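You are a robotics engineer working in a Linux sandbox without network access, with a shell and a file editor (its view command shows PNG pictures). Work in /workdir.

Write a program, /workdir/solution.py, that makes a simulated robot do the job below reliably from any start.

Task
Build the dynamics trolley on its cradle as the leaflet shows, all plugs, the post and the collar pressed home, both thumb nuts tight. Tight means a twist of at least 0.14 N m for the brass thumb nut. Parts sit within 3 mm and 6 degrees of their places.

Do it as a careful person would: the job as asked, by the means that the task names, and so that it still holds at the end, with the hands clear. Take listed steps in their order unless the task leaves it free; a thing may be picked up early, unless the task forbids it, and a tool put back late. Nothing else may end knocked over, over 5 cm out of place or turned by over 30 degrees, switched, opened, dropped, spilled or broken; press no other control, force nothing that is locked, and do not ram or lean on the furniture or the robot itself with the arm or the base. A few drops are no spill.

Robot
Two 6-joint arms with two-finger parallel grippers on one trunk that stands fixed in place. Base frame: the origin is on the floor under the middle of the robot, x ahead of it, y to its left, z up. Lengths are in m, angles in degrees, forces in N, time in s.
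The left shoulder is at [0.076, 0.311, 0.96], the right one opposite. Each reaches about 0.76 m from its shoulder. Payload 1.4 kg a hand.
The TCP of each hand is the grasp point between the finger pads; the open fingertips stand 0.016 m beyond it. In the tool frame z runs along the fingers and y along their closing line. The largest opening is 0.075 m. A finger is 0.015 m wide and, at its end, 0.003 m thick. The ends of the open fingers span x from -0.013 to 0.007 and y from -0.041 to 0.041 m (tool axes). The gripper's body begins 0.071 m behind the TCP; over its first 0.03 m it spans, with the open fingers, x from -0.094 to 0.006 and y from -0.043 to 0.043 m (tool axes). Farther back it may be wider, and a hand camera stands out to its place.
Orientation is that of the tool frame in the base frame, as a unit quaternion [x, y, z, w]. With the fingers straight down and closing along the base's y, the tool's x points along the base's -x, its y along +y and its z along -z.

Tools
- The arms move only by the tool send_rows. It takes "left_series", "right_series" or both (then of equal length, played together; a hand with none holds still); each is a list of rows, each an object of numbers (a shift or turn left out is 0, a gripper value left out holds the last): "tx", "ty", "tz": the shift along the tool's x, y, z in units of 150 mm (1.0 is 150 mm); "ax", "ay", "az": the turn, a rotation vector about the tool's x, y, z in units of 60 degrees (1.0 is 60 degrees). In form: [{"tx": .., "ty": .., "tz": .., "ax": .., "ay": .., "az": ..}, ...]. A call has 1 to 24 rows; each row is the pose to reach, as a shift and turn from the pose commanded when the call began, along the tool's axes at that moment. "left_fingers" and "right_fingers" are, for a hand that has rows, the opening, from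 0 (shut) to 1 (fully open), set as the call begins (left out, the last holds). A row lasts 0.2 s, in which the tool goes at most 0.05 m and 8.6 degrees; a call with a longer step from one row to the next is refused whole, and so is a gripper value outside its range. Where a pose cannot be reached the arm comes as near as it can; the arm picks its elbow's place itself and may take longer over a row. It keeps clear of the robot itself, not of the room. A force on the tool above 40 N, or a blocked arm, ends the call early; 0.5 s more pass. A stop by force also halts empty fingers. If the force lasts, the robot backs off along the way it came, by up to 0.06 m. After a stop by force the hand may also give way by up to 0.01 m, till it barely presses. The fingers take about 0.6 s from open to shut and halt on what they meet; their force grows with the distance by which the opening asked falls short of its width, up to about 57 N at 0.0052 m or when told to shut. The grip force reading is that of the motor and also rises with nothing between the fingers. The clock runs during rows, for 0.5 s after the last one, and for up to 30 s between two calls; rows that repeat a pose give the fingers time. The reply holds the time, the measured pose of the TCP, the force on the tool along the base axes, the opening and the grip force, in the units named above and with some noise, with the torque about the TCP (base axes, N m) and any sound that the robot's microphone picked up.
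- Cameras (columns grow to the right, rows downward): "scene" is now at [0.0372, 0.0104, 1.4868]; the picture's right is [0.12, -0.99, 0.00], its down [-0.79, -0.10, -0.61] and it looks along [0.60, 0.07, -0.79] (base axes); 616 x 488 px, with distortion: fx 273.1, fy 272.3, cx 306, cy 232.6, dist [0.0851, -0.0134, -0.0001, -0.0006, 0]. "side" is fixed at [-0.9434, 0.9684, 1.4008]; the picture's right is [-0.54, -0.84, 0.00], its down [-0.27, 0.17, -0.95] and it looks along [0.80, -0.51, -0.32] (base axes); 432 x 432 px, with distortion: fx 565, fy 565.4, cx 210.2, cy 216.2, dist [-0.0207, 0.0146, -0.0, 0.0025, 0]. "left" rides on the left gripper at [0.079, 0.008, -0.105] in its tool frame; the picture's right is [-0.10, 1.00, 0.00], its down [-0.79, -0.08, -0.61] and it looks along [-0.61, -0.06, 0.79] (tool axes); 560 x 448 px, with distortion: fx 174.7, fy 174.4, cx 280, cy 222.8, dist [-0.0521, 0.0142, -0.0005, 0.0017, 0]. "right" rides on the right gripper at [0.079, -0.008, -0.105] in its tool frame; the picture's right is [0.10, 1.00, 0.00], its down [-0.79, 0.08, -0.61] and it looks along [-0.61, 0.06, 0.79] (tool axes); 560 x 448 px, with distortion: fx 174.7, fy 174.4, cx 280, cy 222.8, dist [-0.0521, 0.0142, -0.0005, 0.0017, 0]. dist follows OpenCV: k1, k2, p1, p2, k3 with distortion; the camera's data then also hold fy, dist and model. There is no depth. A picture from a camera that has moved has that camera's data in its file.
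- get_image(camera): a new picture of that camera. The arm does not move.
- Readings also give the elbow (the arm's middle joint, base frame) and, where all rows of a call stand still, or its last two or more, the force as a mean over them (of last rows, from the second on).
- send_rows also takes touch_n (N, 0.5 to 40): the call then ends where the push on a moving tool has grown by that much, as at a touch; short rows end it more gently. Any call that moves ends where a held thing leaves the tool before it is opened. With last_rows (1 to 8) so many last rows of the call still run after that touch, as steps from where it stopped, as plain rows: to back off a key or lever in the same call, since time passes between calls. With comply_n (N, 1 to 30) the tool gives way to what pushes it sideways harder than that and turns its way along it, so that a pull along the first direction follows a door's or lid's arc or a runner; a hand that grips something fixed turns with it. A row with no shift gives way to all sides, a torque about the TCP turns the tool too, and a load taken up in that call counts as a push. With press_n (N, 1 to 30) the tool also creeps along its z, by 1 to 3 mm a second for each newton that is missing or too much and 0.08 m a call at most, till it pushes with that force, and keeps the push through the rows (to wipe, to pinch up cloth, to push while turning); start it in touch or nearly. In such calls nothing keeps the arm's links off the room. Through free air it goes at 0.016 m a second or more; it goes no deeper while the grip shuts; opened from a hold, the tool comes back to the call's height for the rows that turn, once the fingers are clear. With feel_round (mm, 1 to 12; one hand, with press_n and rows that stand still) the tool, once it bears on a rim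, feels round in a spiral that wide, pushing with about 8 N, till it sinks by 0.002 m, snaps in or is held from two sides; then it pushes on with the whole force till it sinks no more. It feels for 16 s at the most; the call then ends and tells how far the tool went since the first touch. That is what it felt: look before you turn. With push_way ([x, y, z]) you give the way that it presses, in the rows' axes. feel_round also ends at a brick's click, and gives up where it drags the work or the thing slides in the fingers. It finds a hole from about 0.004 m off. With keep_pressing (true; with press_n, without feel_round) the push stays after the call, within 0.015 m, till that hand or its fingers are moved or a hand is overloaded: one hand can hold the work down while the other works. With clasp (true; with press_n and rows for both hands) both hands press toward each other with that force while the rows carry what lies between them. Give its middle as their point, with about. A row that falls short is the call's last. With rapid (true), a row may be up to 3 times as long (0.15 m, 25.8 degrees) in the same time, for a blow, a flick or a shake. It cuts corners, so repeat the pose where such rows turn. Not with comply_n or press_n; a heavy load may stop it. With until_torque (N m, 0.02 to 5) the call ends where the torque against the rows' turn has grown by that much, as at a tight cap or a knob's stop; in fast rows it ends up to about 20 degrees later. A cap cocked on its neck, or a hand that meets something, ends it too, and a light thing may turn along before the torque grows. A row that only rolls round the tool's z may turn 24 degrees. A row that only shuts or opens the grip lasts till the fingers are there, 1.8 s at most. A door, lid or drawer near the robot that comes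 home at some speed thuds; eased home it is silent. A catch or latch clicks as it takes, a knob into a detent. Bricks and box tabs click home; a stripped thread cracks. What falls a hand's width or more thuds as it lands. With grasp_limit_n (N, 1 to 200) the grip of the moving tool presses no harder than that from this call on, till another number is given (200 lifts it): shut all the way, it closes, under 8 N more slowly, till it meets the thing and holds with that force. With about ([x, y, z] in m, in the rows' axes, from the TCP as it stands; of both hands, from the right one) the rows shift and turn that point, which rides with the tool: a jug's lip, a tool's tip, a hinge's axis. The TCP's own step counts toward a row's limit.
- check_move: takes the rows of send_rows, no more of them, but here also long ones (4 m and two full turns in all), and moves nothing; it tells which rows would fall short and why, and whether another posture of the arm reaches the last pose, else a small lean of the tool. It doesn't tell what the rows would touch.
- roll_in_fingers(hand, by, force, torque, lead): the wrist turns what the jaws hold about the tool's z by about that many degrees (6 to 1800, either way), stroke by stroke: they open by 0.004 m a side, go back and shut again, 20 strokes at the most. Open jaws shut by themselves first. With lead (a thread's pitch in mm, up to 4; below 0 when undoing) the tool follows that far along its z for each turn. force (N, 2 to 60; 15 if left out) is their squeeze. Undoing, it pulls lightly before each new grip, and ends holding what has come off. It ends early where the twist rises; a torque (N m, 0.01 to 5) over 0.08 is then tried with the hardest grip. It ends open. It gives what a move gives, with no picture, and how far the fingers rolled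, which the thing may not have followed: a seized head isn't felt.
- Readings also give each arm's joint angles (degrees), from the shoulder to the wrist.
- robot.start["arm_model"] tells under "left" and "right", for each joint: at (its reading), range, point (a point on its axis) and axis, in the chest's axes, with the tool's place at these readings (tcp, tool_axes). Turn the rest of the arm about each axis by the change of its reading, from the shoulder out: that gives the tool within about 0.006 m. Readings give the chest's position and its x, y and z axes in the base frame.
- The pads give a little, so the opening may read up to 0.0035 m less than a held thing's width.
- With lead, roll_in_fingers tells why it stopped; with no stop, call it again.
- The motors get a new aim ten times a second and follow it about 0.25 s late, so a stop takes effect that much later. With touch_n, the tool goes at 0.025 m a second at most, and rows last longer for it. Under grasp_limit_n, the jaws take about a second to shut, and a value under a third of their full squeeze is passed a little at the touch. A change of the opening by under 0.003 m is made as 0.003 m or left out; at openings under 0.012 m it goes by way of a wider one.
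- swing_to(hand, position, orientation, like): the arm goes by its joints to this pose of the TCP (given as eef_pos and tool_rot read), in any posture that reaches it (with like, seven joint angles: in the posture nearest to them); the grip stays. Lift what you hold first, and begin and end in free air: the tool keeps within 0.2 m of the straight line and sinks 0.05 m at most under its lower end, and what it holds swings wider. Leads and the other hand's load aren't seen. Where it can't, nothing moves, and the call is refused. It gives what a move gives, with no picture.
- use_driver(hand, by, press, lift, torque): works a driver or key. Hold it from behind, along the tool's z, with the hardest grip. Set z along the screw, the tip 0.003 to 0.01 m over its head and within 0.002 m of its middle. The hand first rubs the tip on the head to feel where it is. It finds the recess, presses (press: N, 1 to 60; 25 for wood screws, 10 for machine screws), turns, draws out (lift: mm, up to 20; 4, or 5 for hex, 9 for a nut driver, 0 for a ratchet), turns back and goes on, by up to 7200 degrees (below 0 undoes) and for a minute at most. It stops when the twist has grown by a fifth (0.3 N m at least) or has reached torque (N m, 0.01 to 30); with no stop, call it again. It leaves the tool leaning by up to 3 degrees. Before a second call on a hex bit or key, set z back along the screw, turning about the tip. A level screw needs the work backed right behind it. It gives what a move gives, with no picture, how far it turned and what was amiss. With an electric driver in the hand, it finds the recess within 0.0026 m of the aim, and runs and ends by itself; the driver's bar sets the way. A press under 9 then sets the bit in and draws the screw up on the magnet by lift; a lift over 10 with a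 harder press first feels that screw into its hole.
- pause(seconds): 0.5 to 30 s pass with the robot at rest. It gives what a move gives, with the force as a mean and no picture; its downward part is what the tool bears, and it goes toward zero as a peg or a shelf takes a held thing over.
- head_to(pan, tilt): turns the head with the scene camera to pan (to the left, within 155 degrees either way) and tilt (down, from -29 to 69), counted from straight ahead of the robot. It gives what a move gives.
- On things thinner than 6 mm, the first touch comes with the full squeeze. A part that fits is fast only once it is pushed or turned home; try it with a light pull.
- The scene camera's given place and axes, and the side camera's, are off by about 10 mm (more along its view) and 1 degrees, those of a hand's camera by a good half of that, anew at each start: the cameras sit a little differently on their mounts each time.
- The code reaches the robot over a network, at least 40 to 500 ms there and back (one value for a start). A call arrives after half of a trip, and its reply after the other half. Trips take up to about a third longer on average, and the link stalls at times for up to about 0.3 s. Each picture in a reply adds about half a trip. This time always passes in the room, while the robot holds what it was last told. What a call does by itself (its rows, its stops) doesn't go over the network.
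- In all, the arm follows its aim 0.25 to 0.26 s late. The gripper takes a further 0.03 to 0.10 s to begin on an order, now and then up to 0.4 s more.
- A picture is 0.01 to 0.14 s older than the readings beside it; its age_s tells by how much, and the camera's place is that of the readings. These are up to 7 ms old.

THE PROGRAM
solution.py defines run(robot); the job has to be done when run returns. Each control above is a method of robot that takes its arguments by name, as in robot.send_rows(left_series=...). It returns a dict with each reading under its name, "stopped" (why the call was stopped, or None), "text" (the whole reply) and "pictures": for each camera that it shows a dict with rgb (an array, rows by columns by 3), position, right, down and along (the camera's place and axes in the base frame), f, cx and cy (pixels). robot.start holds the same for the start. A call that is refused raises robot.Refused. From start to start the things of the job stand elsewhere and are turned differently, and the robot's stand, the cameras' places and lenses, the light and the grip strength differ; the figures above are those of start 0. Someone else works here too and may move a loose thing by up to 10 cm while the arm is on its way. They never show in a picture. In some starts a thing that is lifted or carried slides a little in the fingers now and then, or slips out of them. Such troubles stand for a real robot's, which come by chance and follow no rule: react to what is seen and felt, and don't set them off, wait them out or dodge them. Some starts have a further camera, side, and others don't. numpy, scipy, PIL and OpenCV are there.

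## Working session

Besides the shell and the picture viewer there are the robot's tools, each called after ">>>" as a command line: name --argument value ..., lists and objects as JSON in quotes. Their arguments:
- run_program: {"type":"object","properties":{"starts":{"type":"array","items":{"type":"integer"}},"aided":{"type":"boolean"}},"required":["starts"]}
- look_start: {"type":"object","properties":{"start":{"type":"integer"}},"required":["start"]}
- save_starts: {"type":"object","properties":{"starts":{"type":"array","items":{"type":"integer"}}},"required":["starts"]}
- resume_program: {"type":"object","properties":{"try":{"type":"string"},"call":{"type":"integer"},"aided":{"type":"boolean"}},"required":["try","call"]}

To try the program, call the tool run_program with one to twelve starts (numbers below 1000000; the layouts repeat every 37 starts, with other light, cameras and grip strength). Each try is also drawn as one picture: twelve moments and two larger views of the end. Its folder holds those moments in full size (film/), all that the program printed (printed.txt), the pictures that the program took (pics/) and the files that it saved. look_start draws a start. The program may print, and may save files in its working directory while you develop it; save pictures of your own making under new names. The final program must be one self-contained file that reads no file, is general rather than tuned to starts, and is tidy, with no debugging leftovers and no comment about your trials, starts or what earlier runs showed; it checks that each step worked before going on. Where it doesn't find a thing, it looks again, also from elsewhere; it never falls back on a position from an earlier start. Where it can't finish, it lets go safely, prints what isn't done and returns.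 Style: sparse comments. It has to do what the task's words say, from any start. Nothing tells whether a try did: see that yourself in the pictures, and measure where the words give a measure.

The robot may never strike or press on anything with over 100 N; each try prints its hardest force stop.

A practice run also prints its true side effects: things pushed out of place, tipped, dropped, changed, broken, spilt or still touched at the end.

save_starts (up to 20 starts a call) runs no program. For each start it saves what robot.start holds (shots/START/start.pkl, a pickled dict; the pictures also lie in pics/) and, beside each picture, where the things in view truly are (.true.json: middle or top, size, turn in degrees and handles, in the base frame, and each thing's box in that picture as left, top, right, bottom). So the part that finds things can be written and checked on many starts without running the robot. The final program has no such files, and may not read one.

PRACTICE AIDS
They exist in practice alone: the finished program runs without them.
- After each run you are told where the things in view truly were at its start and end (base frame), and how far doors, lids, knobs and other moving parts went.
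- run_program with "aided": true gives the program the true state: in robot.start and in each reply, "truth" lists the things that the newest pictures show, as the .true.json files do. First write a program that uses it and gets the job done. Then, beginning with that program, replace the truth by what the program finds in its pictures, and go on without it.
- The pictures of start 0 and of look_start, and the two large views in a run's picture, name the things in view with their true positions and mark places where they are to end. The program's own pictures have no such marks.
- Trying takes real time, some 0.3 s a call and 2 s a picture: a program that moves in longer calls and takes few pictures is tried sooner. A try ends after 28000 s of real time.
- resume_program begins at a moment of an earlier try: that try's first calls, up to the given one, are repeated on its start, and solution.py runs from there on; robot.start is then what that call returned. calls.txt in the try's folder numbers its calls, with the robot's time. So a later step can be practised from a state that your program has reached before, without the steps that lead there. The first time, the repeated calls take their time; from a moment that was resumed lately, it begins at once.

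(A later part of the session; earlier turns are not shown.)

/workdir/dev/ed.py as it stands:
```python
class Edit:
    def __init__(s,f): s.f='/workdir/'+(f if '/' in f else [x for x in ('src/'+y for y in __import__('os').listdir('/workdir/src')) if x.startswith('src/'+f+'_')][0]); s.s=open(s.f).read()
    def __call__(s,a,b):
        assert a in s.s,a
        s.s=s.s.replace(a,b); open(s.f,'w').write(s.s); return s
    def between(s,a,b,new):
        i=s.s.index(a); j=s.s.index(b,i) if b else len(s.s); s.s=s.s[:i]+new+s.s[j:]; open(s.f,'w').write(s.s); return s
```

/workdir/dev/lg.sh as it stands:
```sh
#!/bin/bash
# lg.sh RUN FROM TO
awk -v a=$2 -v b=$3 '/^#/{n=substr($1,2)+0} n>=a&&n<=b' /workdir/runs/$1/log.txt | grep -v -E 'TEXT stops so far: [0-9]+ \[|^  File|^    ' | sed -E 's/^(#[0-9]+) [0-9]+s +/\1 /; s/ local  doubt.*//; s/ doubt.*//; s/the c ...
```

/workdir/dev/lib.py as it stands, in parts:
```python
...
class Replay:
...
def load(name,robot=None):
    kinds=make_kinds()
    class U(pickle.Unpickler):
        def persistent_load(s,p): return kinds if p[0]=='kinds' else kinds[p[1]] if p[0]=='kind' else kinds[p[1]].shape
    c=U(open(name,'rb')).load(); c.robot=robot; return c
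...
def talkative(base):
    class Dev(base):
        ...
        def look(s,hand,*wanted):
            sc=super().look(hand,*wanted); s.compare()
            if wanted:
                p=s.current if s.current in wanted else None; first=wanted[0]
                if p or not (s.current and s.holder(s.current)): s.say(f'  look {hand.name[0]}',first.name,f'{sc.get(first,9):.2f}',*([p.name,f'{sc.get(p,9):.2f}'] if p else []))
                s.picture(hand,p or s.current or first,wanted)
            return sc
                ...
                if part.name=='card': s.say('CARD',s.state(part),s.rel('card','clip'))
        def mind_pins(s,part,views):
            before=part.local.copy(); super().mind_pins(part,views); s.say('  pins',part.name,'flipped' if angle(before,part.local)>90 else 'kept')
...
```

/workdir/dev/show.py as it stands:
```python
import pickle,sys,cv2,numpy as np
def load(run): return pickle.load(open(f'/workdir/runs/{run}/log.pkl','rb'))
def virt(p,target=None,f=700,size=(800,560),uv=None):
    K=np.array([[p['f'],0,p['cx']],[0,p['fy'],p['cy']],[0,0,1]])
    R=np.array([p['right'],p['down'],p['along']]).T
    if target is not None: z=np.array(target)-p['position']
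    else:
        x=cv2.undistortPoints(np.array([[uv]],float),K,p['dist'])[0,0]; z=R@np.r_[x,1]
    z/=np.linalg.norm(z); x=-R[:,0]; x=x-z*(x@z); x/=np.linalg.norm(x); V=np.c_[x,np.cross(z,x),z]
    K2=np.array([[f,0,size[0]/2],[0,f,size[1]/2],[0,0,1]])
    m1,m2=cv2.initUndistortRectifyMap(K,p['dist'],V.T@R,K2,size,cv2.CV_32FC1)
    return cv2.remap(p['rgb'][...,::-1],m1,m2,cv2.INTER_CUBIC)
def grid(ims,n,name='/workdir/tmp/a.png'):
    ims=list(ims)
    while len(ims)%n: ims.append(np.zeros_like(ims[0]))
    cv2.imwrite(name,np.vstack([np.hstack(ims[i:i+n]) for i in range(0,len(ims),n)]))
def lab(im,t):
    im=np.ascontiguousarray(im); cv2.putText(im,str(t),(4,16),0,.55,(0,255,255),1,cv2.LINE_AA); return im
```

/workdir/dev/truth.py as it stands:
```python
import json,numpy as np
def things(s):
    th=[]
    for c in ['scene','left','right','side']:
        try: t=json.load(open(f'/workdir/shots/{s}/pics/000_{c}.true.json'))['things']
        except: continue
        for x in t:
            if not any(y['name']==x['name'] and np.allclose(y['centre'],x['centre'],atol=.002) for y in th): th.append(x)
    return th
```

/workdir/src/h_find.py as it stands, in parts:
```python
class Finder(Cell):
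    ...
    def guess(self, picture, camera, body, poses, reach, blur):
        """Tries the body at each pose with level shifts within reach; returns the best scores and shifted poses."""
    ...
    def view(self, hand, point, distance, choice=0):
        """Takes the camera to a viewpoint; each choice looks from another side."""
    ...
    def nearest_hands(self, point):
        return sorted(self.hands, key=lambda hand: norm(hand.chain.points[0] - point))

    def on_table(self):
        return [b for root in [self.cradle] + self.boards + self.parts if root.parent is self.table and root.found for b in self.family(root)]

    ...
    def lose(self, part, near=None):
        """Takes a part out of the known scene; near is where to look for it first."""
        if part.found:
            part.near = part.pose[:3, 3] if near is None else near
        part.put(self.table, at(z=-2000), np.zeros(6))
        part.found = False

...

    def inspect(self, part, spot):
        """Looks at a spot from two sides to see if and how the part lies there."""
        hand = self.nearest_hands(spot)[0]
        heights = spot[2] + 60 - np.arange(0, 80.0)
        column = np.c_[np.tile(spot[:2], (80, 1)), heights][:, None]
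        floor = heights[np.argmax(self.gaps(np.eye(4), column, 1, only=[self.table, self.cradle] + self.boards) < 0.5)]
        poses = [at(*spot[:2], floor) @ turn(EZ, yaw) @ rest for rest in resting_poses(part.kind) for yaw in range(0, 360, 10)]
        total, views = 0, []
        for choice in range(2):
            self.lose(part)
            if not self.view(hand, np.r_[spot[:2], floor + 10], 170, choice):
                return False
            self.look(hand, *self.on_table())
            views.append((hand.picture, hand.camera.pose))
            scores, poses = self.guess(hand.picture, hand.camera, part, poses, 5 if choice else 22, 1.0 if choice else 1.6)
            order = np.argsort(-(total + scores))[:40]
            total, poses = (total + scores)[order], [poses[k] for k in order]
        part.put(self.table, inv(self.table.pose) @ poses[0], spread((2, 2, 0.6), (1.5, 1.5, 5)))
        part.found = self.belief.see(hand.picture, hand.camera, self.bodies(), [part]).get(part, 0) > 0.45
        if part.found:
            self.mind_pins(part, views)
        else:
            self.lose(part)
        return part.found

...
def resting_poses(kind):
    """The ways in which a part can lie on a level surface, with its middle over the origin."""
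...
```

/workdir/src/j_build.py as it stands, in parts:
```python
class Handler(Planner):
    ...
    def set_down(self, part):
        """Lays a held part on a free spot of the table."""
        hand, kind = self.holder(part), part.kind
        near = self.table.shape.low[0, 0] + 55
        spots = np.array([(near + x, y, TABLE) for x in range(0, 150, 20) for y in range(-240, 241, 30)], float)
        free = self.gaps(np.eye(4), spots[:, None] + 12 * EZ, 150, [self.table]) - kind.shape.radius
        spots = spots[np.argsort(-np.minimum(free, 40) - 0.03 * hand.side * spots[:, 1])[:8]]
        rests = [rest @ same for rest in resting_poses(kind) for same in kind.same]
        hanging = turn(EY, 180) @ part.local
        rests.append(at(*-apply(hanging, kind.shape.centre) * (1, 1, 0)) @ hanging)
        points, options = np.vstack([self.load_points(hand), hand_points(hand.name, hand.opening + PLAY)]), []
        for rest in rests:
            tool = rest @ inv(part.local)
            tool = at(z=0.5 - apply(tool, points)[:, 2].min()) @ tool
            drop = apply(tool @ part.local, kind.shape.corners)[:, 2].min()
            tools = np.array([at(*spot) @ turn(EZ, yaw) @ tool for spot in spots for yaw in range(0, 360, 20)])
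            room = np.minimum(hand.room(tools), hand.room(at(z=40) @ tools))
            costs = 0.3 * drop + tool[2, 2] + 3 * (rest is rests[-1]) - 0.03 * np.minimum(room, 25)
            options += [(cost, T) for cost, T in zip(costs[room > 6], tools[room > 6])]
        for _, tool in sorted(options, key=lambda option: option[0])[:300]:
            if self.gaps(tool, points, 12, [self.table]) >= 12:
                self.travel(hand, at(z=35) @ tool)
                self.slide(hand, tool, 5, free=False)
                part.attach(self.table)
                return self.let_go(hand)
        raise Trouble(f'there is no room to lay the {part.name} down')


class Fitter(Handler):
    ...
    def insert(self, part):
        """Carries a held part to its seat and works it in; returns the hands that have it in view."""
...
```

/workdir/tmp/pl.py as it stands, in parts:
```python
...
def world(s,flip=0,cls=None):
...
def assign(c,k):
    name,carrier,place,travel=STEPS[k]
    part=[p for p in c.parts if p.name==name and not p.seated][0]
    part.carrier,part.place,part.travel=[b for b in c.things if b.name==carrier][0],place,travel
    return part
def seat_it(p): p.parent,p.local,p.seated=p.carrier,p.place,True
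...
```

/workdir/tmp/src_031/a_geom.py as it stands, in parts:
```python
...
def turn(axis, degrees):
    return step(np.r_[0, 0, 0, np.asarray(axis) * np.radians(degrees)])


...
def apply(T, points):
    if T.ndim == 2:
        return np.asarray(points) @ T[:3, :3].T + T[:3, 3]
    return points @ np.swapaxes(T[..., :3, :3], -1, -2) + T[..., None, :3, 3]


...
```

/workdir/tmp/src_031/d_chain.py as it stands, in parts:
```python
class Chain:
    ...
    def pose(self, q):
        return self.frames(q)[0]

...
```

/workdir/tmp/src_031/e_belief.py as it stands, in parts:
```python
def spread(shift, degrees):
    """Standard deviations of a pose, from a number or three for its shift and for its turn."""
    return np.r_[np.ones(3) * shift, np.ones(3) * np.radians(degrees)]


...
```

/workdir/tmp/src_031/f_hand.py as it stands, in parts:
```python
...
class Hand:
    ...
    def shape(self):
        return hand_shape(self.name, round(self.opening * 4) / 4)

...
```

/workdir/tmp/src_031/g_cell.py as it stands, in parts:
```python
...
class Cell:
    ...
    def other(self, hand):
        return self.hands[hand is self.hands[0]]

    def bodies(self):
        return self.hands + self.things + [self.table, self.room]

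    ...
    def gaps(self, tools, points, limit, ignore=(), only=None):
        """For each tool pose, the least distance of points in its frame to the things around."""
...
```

```bash
cd /workdir; bash dev/lg.sh 028_start38 1117 1190 | head -50; echo; bash dev/lg.sh 028_start57 1626 1710 | head -50; echo;  bash dev/lg.sh 027_start21 476 560 | head -40; grep -n "TROUBLE" runs/027_start6/log.txt | cut -c1-150; ls runs/027_start6 runs/027_start6/film
```

```text
#1117 TEXT stopped in row 7 (right hand): the held thing left the tool;  [-2.2 -0.9 -1.0]
#1117 FOLLOW [-23.1 29.4 104.9 36.5 90.9 3.9] [0.1 -0.1 -0.5 0.3 0.1 0.2]
#1117 TROUBLE Trouble the right arm stopped: stopped in row 7 (right hand): the held thing left the tool;  send129<follow145<slide160<grasp76<bring31<fit99
Fitting the red mass, attempt 1: the right arm stopped: stopped in row 7 (right hand): the held thing left the tool; .
#1126 look r cradle 0.77
#1128 look r cradle 0.58
#1128 inspect red mass [419.0 -458.0 758.0] True [416.3 -442.0 763.3][-1.4 9.5 -41.5]
#1128 PLAN red mass 2.4 [('r', 48, 1)] 1s
#1130 TRUTH red mass [-6 -5 7] [0.41, -0.447, 0.777] -174.0 24
#1130 look r buffer 0.73 red mass 0.24
#1130 TROUBLE Trouble the red mass is not where it was approach67<grasp71<bring31<fit99
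Fitting the red mass, attempt 2: the red mass is not where it was.
#1134 look r buffer 0.70 red mass 0.84
#1136 look r buffer 9.00 red mass 0.80
#1136 PLAN red mass 2.2 [('r', 48, 4)] 1s
#1138 look r buffer 0.77 red mass 0.74
#1140 look r buffer 9.00 red mass 0.75
#1142 closed 45.8/48.0 [-0.1 0.5 0.8][0 0.3 -0.1]
#1143 look r buffer 9.00 red mass 0.69
#1151 locate rl 0.53 moved [-0.2 0.3 -0.2][-0.4 0.4 -0.7] T[-0.3 -3.9 0.3]/1 
#1154 locate rl 0.56 moved [0.2 0.1 -0.1][0.3 0.1 0.1] T[-1.3 -3.5 0.5]/2 
#1156 ready [0.6 0.7 37.5]1 T[-1.0 -1.6 38.4]/1 F[-2 -1 -0]
#1157 sunk [-0.8 -0.4 29.3]1 T[-2.0 -2.6 30.4]/1 F[0 1 1]
#1168 swept 11 [-3.0 1.1 27.0]1 T[-3.0 -3.6 27.4]/1 F[-2 -3 1]
#1170 gauge 26.7 [-3.0 0.7 26.5]1 T[-3.0 -3.6 27.4]/1 F[2 1 1]
#1170 ENTER red mass True [-3.0 0.7 26.5]1 T[-3.0 -3.6 27.4]/1 F[2 1 1] lean 20
#1173 gauge 6.9 [0.2 0.2 6.4]0 T[-1.0 -2.6 7.4]/1 F[1 0 6]
#1174 HOME red mass True [0.8 0.5 7.4]0 T[-1.0 -2.6 7.4]/1 F[-0 0 1]
#1177 look r cradle 0.45
#1178 look l cradle 0.57
#1178 locate rl 0.77 moved [-0.4 0.2 -6.4][-0.6 1.4 -2.0] T[-1.7 -2.2 1.0]/0 
#1178 REVIEW red mass 0.77 [-0.1 0.7 0.4]2 T[-1.6 -1.4 1.5]/0
#1180 DONE 13 red mass
#1180 PLAN clip 1.3 [('r', 30, 20)] 2s
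#1182 look r board 0.71 clip 0.77
#1184 look r board 0.71 clip 0.74
#1189 settle 1.69 in 4
#1190 closed 29.3/29.6 [-2.3 0.2 -0.4][-0.1 -0.2 -0.1]

#1626 TEXT stopped in row 6 (right hand): the held thing left the tool;  [0.5 0 -3.2]
#1626 FOLLOW [-5.6 19.6 128.9 -13.8 95.3 5.4] [-0.1 -0.1 -0.5 -0.7 -0.1 0]
#1626 TROUBLE Trouble the right arm stopped: stopped in row 6 (right hand): the held thing left the tool;  send129<follow145<slide160<grasp76<bring31<fit99
Fitting the red mass, attempt 1: the right arm stopped: stopped in row 6 (right hand): the held thing left the tool; .
#1635 look r cradle 0.73
#1637 look r cradle 0.55
#1637 inspect red mass [512.0 -359.0 758.0] True [502.9 -356.7 763.1][13.7 6.8 149.1]
#1637 PLAN red mass 4.2 [('r', 48, 29)] 1s
#1639 TRUTH red mass [-10 4 10] [0.493, -0.352, 0.78] -176.0 18
#1639 look r buffer 0.56 red mass 0.15
#1639 TROUBLE Trouble the red mass is not where it was approach67<grasp71<bring31<fit99
Fitting the red mass, attempt 2: the red mass is not where it was.
#1643 look r buffer 9.00 red mass 0.85
#1646 look r buffer 9.00 red mass 0.82
#1646 PLAN red mass 3.0 [('r', 48, 23)] 0s
#1648 look r buffer 0.46 red mass 0.68
#1650 look r buffer 0.45 red mass 0.56
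#1655 settle 1.18 in 4
#1656 closed 46.5/48.0 [-0.3 -0.7 -1.3][-0.1 1.0 -0.2]
#1657 look r buffer 0.50 red mass 0.44
#1664 locate rl 0.48 moved [0.2 0 0.6][1.6 -0.8 0.6] T[-4.5 -2.8 0.1]/2 
#1667 locate rl 0.49 moved [0.4 0.2 0.2][0.2 0.1 0.9] T[-4.5 -2.7 0.3]/2 
#1670 ready [0.9 1.0 38.1]1 T[-2.0 -0.8 39.9]/2 F[1 1 -1]
#1671 sunk [-0.6 -0.4 26.7]0 T[-4.0 -1.8 29.9]/1 F[-5 -4 0]
#1673 gauge 25.1 [-3.7 0.3 21.7]1 T[-5.0 -3.8 24.9]/0 F[1 1 2]
#1673 ENTER red mass True [-3.7 0.3 21.7]1 T[-5.0 -3.8 24.9]/0 F[1 1 2] lean 39
#1676 gauge 3.8 [-1.3 1.7 -0.5]0 T[-3.0 -1.8 3.9]/1 F[-3 -2 4]
#1677 HOME red mass True [-1.1 2.4 2.0]0 T[-3.0 -1.8 3.9]/1 F[-3 -4 0]
#1680 look r cradle 0.58
#1681 look l cradle 0.43
#1681 locate rl 0.68 moved [-1.2 0.4 -0.9][-1.5 0.2 0.5] T[-3.7 -2.2 0.4]/0 
#1681 REVIEW red mass 0.68 [0.8 0.4 0.7]2 T[-2.9 -1.9 1.1]/0
#1682 DONE 13 red mass
#1682 PLAN clip 7.6 [('r', 14, 60)] 3s
#1685 look r board 0.41 clip 0.64
#1687 look r board 0.43 clip 0.59
#1694 closed 12.9/14.0 [0.4 -0.3 0.9][0 0.1 -0.1]
#1695 look r board 0.41 clip 0.52
#1704 locate rl 0.61 moved [-0.3 0.2 -0.1][-0.7 0 -0.4] T[-3.5 -2.1 1.1]/1 
#1707 locate rl 0.60 moved [0.1 -0.2 0.1][-0.2 -0.4 -0.2] T[-3.3 -2.6 1.0]/2 

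#476 TEXT stopped in row 6 (right hand): the held thing left the tool;  [-6.8 1.3 -0.9]
#476 FOLLOW [14.4 48.4 68.8 36.1 95.8 13.9] [-25.4 5.7 -20.0 13.5 -11.1 -19.2]
#476 TROUBLE Trouble the right arm stopped: stopped in row 6 (right hand): the held thing left the tool;  send129<follow143<travel205<insert232<bring34<fit90
Fitting the buffer, attempt 1: the right arm stopped: stopped in row 6 (right hand): the held thing left the tool; .
#485 look r cradle 9.00
#488 look r cradle 9.00
#488 inspect buffer [587.0 -488.0 758.0] True [575.7 -479.3 779.5][-162.1 75.0 1.9]
#488 PLAN buffer 13.4 [('r', 17, 31), ('l', 17, 109)] 1s
#491 look r board 0.74 buffer 0.66
#493 look r board 0.75 buffer 0.61
#500 closed 17.1/17.4 [0.3 -0.2 -0.3][-0.1 0.1 -0.2]
#501 look r board 0.76 buffer 0.59
#506 locate rl 0.57 moved [-0.1 -0.7 0.3][-1.1 0.6 0.9] T[-1.5 -0.6 -4.1]/109 
#509 locate rl 0.59 moved [0.1 0.5 -0.2][0 0.1 0] T[-0.9 -0.6 -3.5]/109 
#515 closed 16.8/17.4 [0.2 -1.6 -2.6][-0.7 0.3 -0.3]
#516 look r buffer 0.45 buffer 0.45
#517 look l buffer 0.79 buffer 0.79
#521 locate lr 0.58 moved [-0.1 -0.4 0][0 0.3 0.3] T[-0.3 -0.6 -3.2]/109 
#529 locate lr 0.51 moved [0.3 1.8 0.3][-1.3 -0.2 -1.1] T[-4.8 -0.2 0.5]/2 
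#532 locate lr 0.49 moved [0.2 0.9 0.1][-0.7 -0.5 -0.4] T[-3.0 0.2 0.3]/1 
#535 ready [0.5 -1.1 16.0]1 T[-2.6 -0.8 14.3]/1 F[3 -5 -1]
#536 sunk [-0.6 -0.7 11.7]1 T[-3.6 0.2 12.3]/0 F[-0 1 1]
#538 pushed False [2.7 -1.5 20.7]1 T[-2.6 -1.8 20.3]/1 F[-4 6 -0]
#546 felt False 8 [4.6 -6.1 10.7]2 T[0.4 -3.8 10.3]/2 F[-3 4 2]
#548 pushed False [7.6 -8.1 21.8]3 T[1.4 -5.8 20.3]/3 F[-3 6 1]
#548 ENTER buffer (0, 2.5) False lean 72 2
#550 sunk [7.4 -7.1 14.9]2 T[0.4 -4.8 13.3]/2 F[-0 2 2]
#552 locate lr 0.49 moved [-0.2 -1.3 -0.2][0.1 -0.2 0.2] T[-4.9 0.3 0.3]/2 
#555 locate lr 0.44 moved [0 0.7 0.3][0 0.3 -0.1] T[-2.1 0.9 0.1]/1 
#557 ready [-0.4 0.3 17.3]1 T[-2.8 1.2 19.4]/1 F[-1 0 1]
#558 sunk [0.4 0.9 7.4]1 T[-2.8 1.2 10.4]/1 F[-4 6 2]
#560 pushed False [1.4 1.5 8.9]1 T[-2.8 1.2 10.4]/1 F[-0 -1 0]
48:#101 171s TROUBLE Trouble the ballast cannot be set in with this grip insert230<bring34<fit90
63:#141 214s TROUBLE Trouble the left fingers missed the ballast shut41<close_on55<hand_over128<bring33<fit90
131:#318 487s TROUBLE Trouble the left fingers do not get to the keeper close_on54<grasp71<bring31<fit90
273:#647 924s TROUBLE Trouble the nut is not home confirm395<fit92
285:#670 964s TROUBLE Trouble the left arm stopped: stopped in row 5 (left hand): the held thing left the tool; the commanded pose is now the measured
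290:#689 996s TROUBLE Trouble the nut was not found search245<refind258<bring22<fit90
298:#711 1038s TROUBLE Trouble the nut was not found search245<refind258<bring22<fit90
306:#733 1081s TROUBLE Trouble the nut was not found search245<refind258<bring22<fit90
311:#749 1108s TROUBLE Trouble the nut was not found search245<refind258<bring22<fit90
runs/027_start6:
calls.txt
film
film.png
log.pkl
log.txt
ov
pics
printed.txt
s17.pkl
s203.pkl
s302.pkl
s377.pkl
s431.pkl
s50.pkl
s550.pkl
s608.pkl
s89.pkl
solution.py
x749.pkl

runs/027_start6/film:
00_0s.png
01_55s.png
02_110s.png
03_229s.png
04_357s.png
05_518s.png
06_711s.png
07_876s.png
08_994s.png
09_1042s.png
10_1085s.png
11_1108s.png
```

```bash
cd /workdir; python3 - <<'E'
import sys; sys.path.insert(0,'/workdir/dev')
from lib import *
st,log=pickle.load(open('runs/027_start6/log.pkl','rb'))
ims=[]
for n,name,k,r in log:
    if name=='get_image' and 670<n<700:
        print(n,k,[(t['centre'],t['tilt']) for t in r.get('truth',[]) if 'nut' in t['name']], 'pictures' in r and list(r['pictures']))
        if 'pictures' in r and n in (673,679,682,698): ims.append(cv2.resize(np.ascontiguousarray(list(r['pictures'].values())[0]['rgb'][...,::-1]),(896,717),interpolation=cv2.INTER_CUBIC))
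if ims: grid(ims,2)
E
ls runs/027_start6/pics | sort -n | tail -44 | tr '\n' ' '
```

```text
677 {'camera': 'scene'} [([0.558, 0.099, 0.818], 0), ([0.397, -0.245, 0.769], 0)] ['scene']
679 {'camera': 'left'} [([0.558, 0.099, 0.818], 0), ([0.397, -0.245, 0.769], 0)] ['left']
682 {'camera': 'left'} [([0.558, 0.099, 0.818], 0), ([0.397, -0.245, 0.769], 0)] ['left']
685 {'camera': 'scene'} [([0.558, 0.099, 0.818], 0), ([0.397, -0.245, 0.769], 0)] ['scene']
687 {'camera': 'scene'} [([0.558, 0.099, 0.818], 0), ([0.397, -0.245, 0.769], 0)] ['scene']
689 {'camera': 'scene'} [([0.558, 0.099, 0.818], 0), ([0.397, -0.245, 0.769], 0)] ['scene']
693 {'camera': 'scene'} [([0.558, 0.099, 0.818], 0), ([0.397, -0.245, 0.769], 0)] ['scene']
695 {'camera': 'left'} [([0.558, 0.099, 0.818], 0), ([0.397, -0.245, 0.769], 0)] ['left']
698 {'camera': 'left'} [([0.558, 0.099, 0.818], 0), ([0.397, -0.245, 0.769], 0)] ['left']
745_scene.json 745_scene.png 747_left.json 747_left.png 750_left.json 750_left.png 752_right.json 752_right.png 755_right.json 755_right.png 759_scene.json 759_scene.png 761_scene.json 761_scene.png 763_scene.json 763_scene.png 767_scene.json 767_scene.png 769_left.json 769_left.png 772_left.json 772_left.png 774_right.json 774_right.png 777_right.json 777_right.png 781_scene.json 781_scene.png 783_scene.json 783_scene.png 785_scene.json 785_scene.png 789_scene.json 789_scene.png 791_left.json 791_left.png 794_left.json 794_left.png 797_scene.json 797_scene.png 799_scene.json 799_scene.png 801_scene.json 801_scene.png 
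```

```bash
cd /workdir; python3 - <<'E'
import sys; sys.path.insert(0,'/workdir/dev')
from lib import *
st,log=pickle.load(open('runs/027_start6/log.pkl','rb'))
ims=[]
for n,name,k,r in log:
    if n in (677,679,682,687):
        im=np.ascontiguousarray(list(r['pictures'].values())[0]['rgb'][...,::-1])
        if k['camera']!='scene': im=cv2.rotate(im,cv2.ROTATE_180)
        ims.append(cv2.resize(im,(896,717),interpolation=cv2.INTER_CUBIC))
grid(ims,2)
E
```

```text
(no output)
```

View /workdir/tmp/a.png

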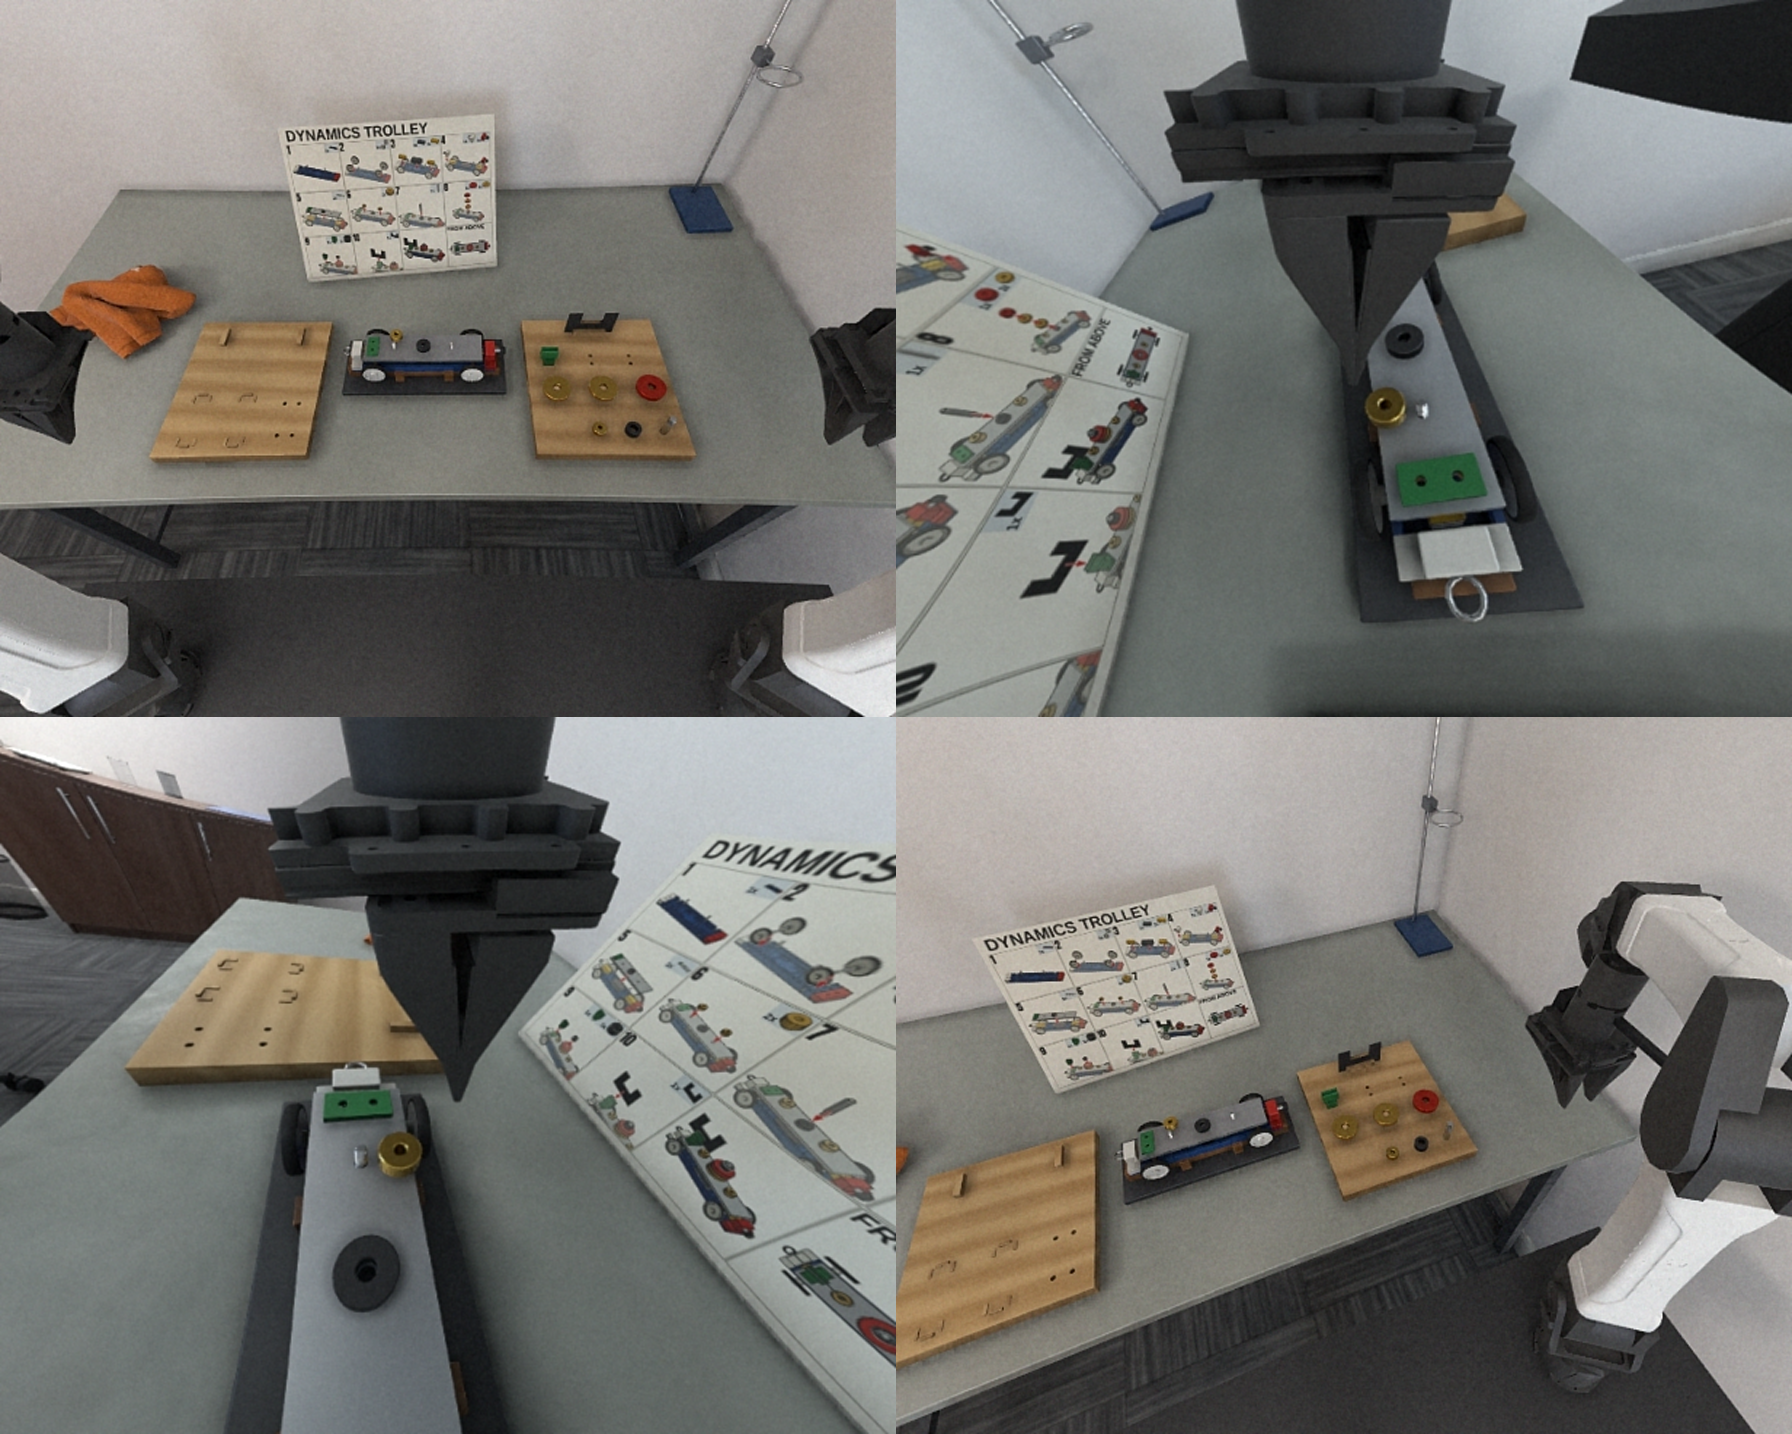

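```bash
cd /workdir; cat > tmp/e36.py <<'E'
from ed import Edit
h=Edit('h')
h.between("    def inspect(self","    def mind_pins(","""    def floors(self, spot):
        \"\"\"The places on the table, or on what stands there, over which the head would see a small thing at that spot.\"\"\"
        sight = self.head.pose[:3, 3] - spot
        line = spot + np.arange(0, 80, 4.0)[:, None] * sight / sight[2]
        columns = line[:, None] - np.arange(0, 22.0)[:, None] * EZ
        solid = self.gaps(np.eye(4), columns[:, :, None], 1) < 0.5
        found = [np.r_[spot[:2], self.table.pose[2, 3]]] if not solid[0, :15].any() else []
        for column, hits in zip(columns, solid):
            floor = column[hits.argmax()]
            if hits.argmax() > 4 and all(abs(floor[2] - other[2]) > 5 for other in found):
                found.append(floor)
        return np.array(found[:3] or [spot])

    def inspect(self, part, spot):
        \"\"\"Looks at a spot from two sides to see if and how the part lies there.\"\"\"
        hand, floors, kind = self.nearest_hands(spot)[0], self.floors(spot), part.kind
        poses = [at(*floor) @ turn(EZ, yaw) @ rest for floor in floors for rest in resting_poses(kind)
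                 for yaw in range(0, 10 if kind.round and abs(rest[2, 2]) > 0.9 else 360, 10)]
        total, views = 0, []
        for choice in range(2):
            self.lose(part)
            if not self.view(hand, apply(poses[0], kind.shape.centre) if choice else floors.mean(0) + 10 * EZ, 170, choice):
                return False
            self.look(hand, *self.on_table())
            views.append((hand.picture, hand.camera.pose))
            scores, poses = self.guess(hand.picture, hand.camera, part, poses, 5 if choice else 22, 1.0 if choice else 1.6)
            order = np.argsort(-(total + scores))[:50]
            total, poses = (total + scores)[order], [poses[k] for k in order]
        part.put(self.table, inv(self.table.pose) @ poses[0], spread((2, 2, 0.8), (1.5, 1.5, 5)))
        part.found = self.belief.see(hand.picture, hand.camera, self.bodies(), [part]).get(part, 0) > max(kind.shows + 0.2, 0.3)
        if part.found:
            self.mind_pins(part, views)
        else:
            self.lose(part)
        return part.found

""")
j=Edit('j')
j("near = self.table.shape.low[0, 0] + 55","near = self.table.shape.low[0, 0] + 70")
j("""            costs = 0.3 * drop + tool[2, 2] + 3 * (rest is rests[-1]) - 0.03 * np.minimum(room, 25)
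""","""            rolls = kind.round and abs(rest[2, 2]) < 0.5
            costs = 0.3 * drop + tool[2, 2] + 3 * (rest is rests[-1]) + 2 * rolls - 0.03 * np.minimum(room, 25)
""")
E
PYTHONPATH=dev python3 tmp/e36.py; cd tmp; cat > t36.py <<'E'
from pl import *
c=world(6,0,Builder)
for k in range(8): seat_it(assign(c,k))
c.head.put(None,at(37,10,1487),np.zeros(6))
for sp in ((608,112,758),(300,0,758),(450,-250,758),(480,190,758),(500,198,758),(540,215,758),(560,50,758),(470,50,758)):
    print(sp,c.floors(np.array(sp,float)).round())
E
python3 t36.py
```

```text
(608, 112, 758) [[608. 112. 740.]
 [595. 110. 755.]
 [567. 105. 791.]]
(300, 0, 758) [[300.   0. 740.]]
(450, -250, 758) [[ 443. -246.  762.]]
(480, 190, 758) [[480. 190. 758.]]
(500, 198, 758) [[500. 198. 740.]
 [497. 197. 755.]]
(540, 215, 758) [[540. 215. 740.]]
(560, 50, 758) [[517.  47. 811.]]
(470, 50, 758) [[470.  50. 740.]]
```

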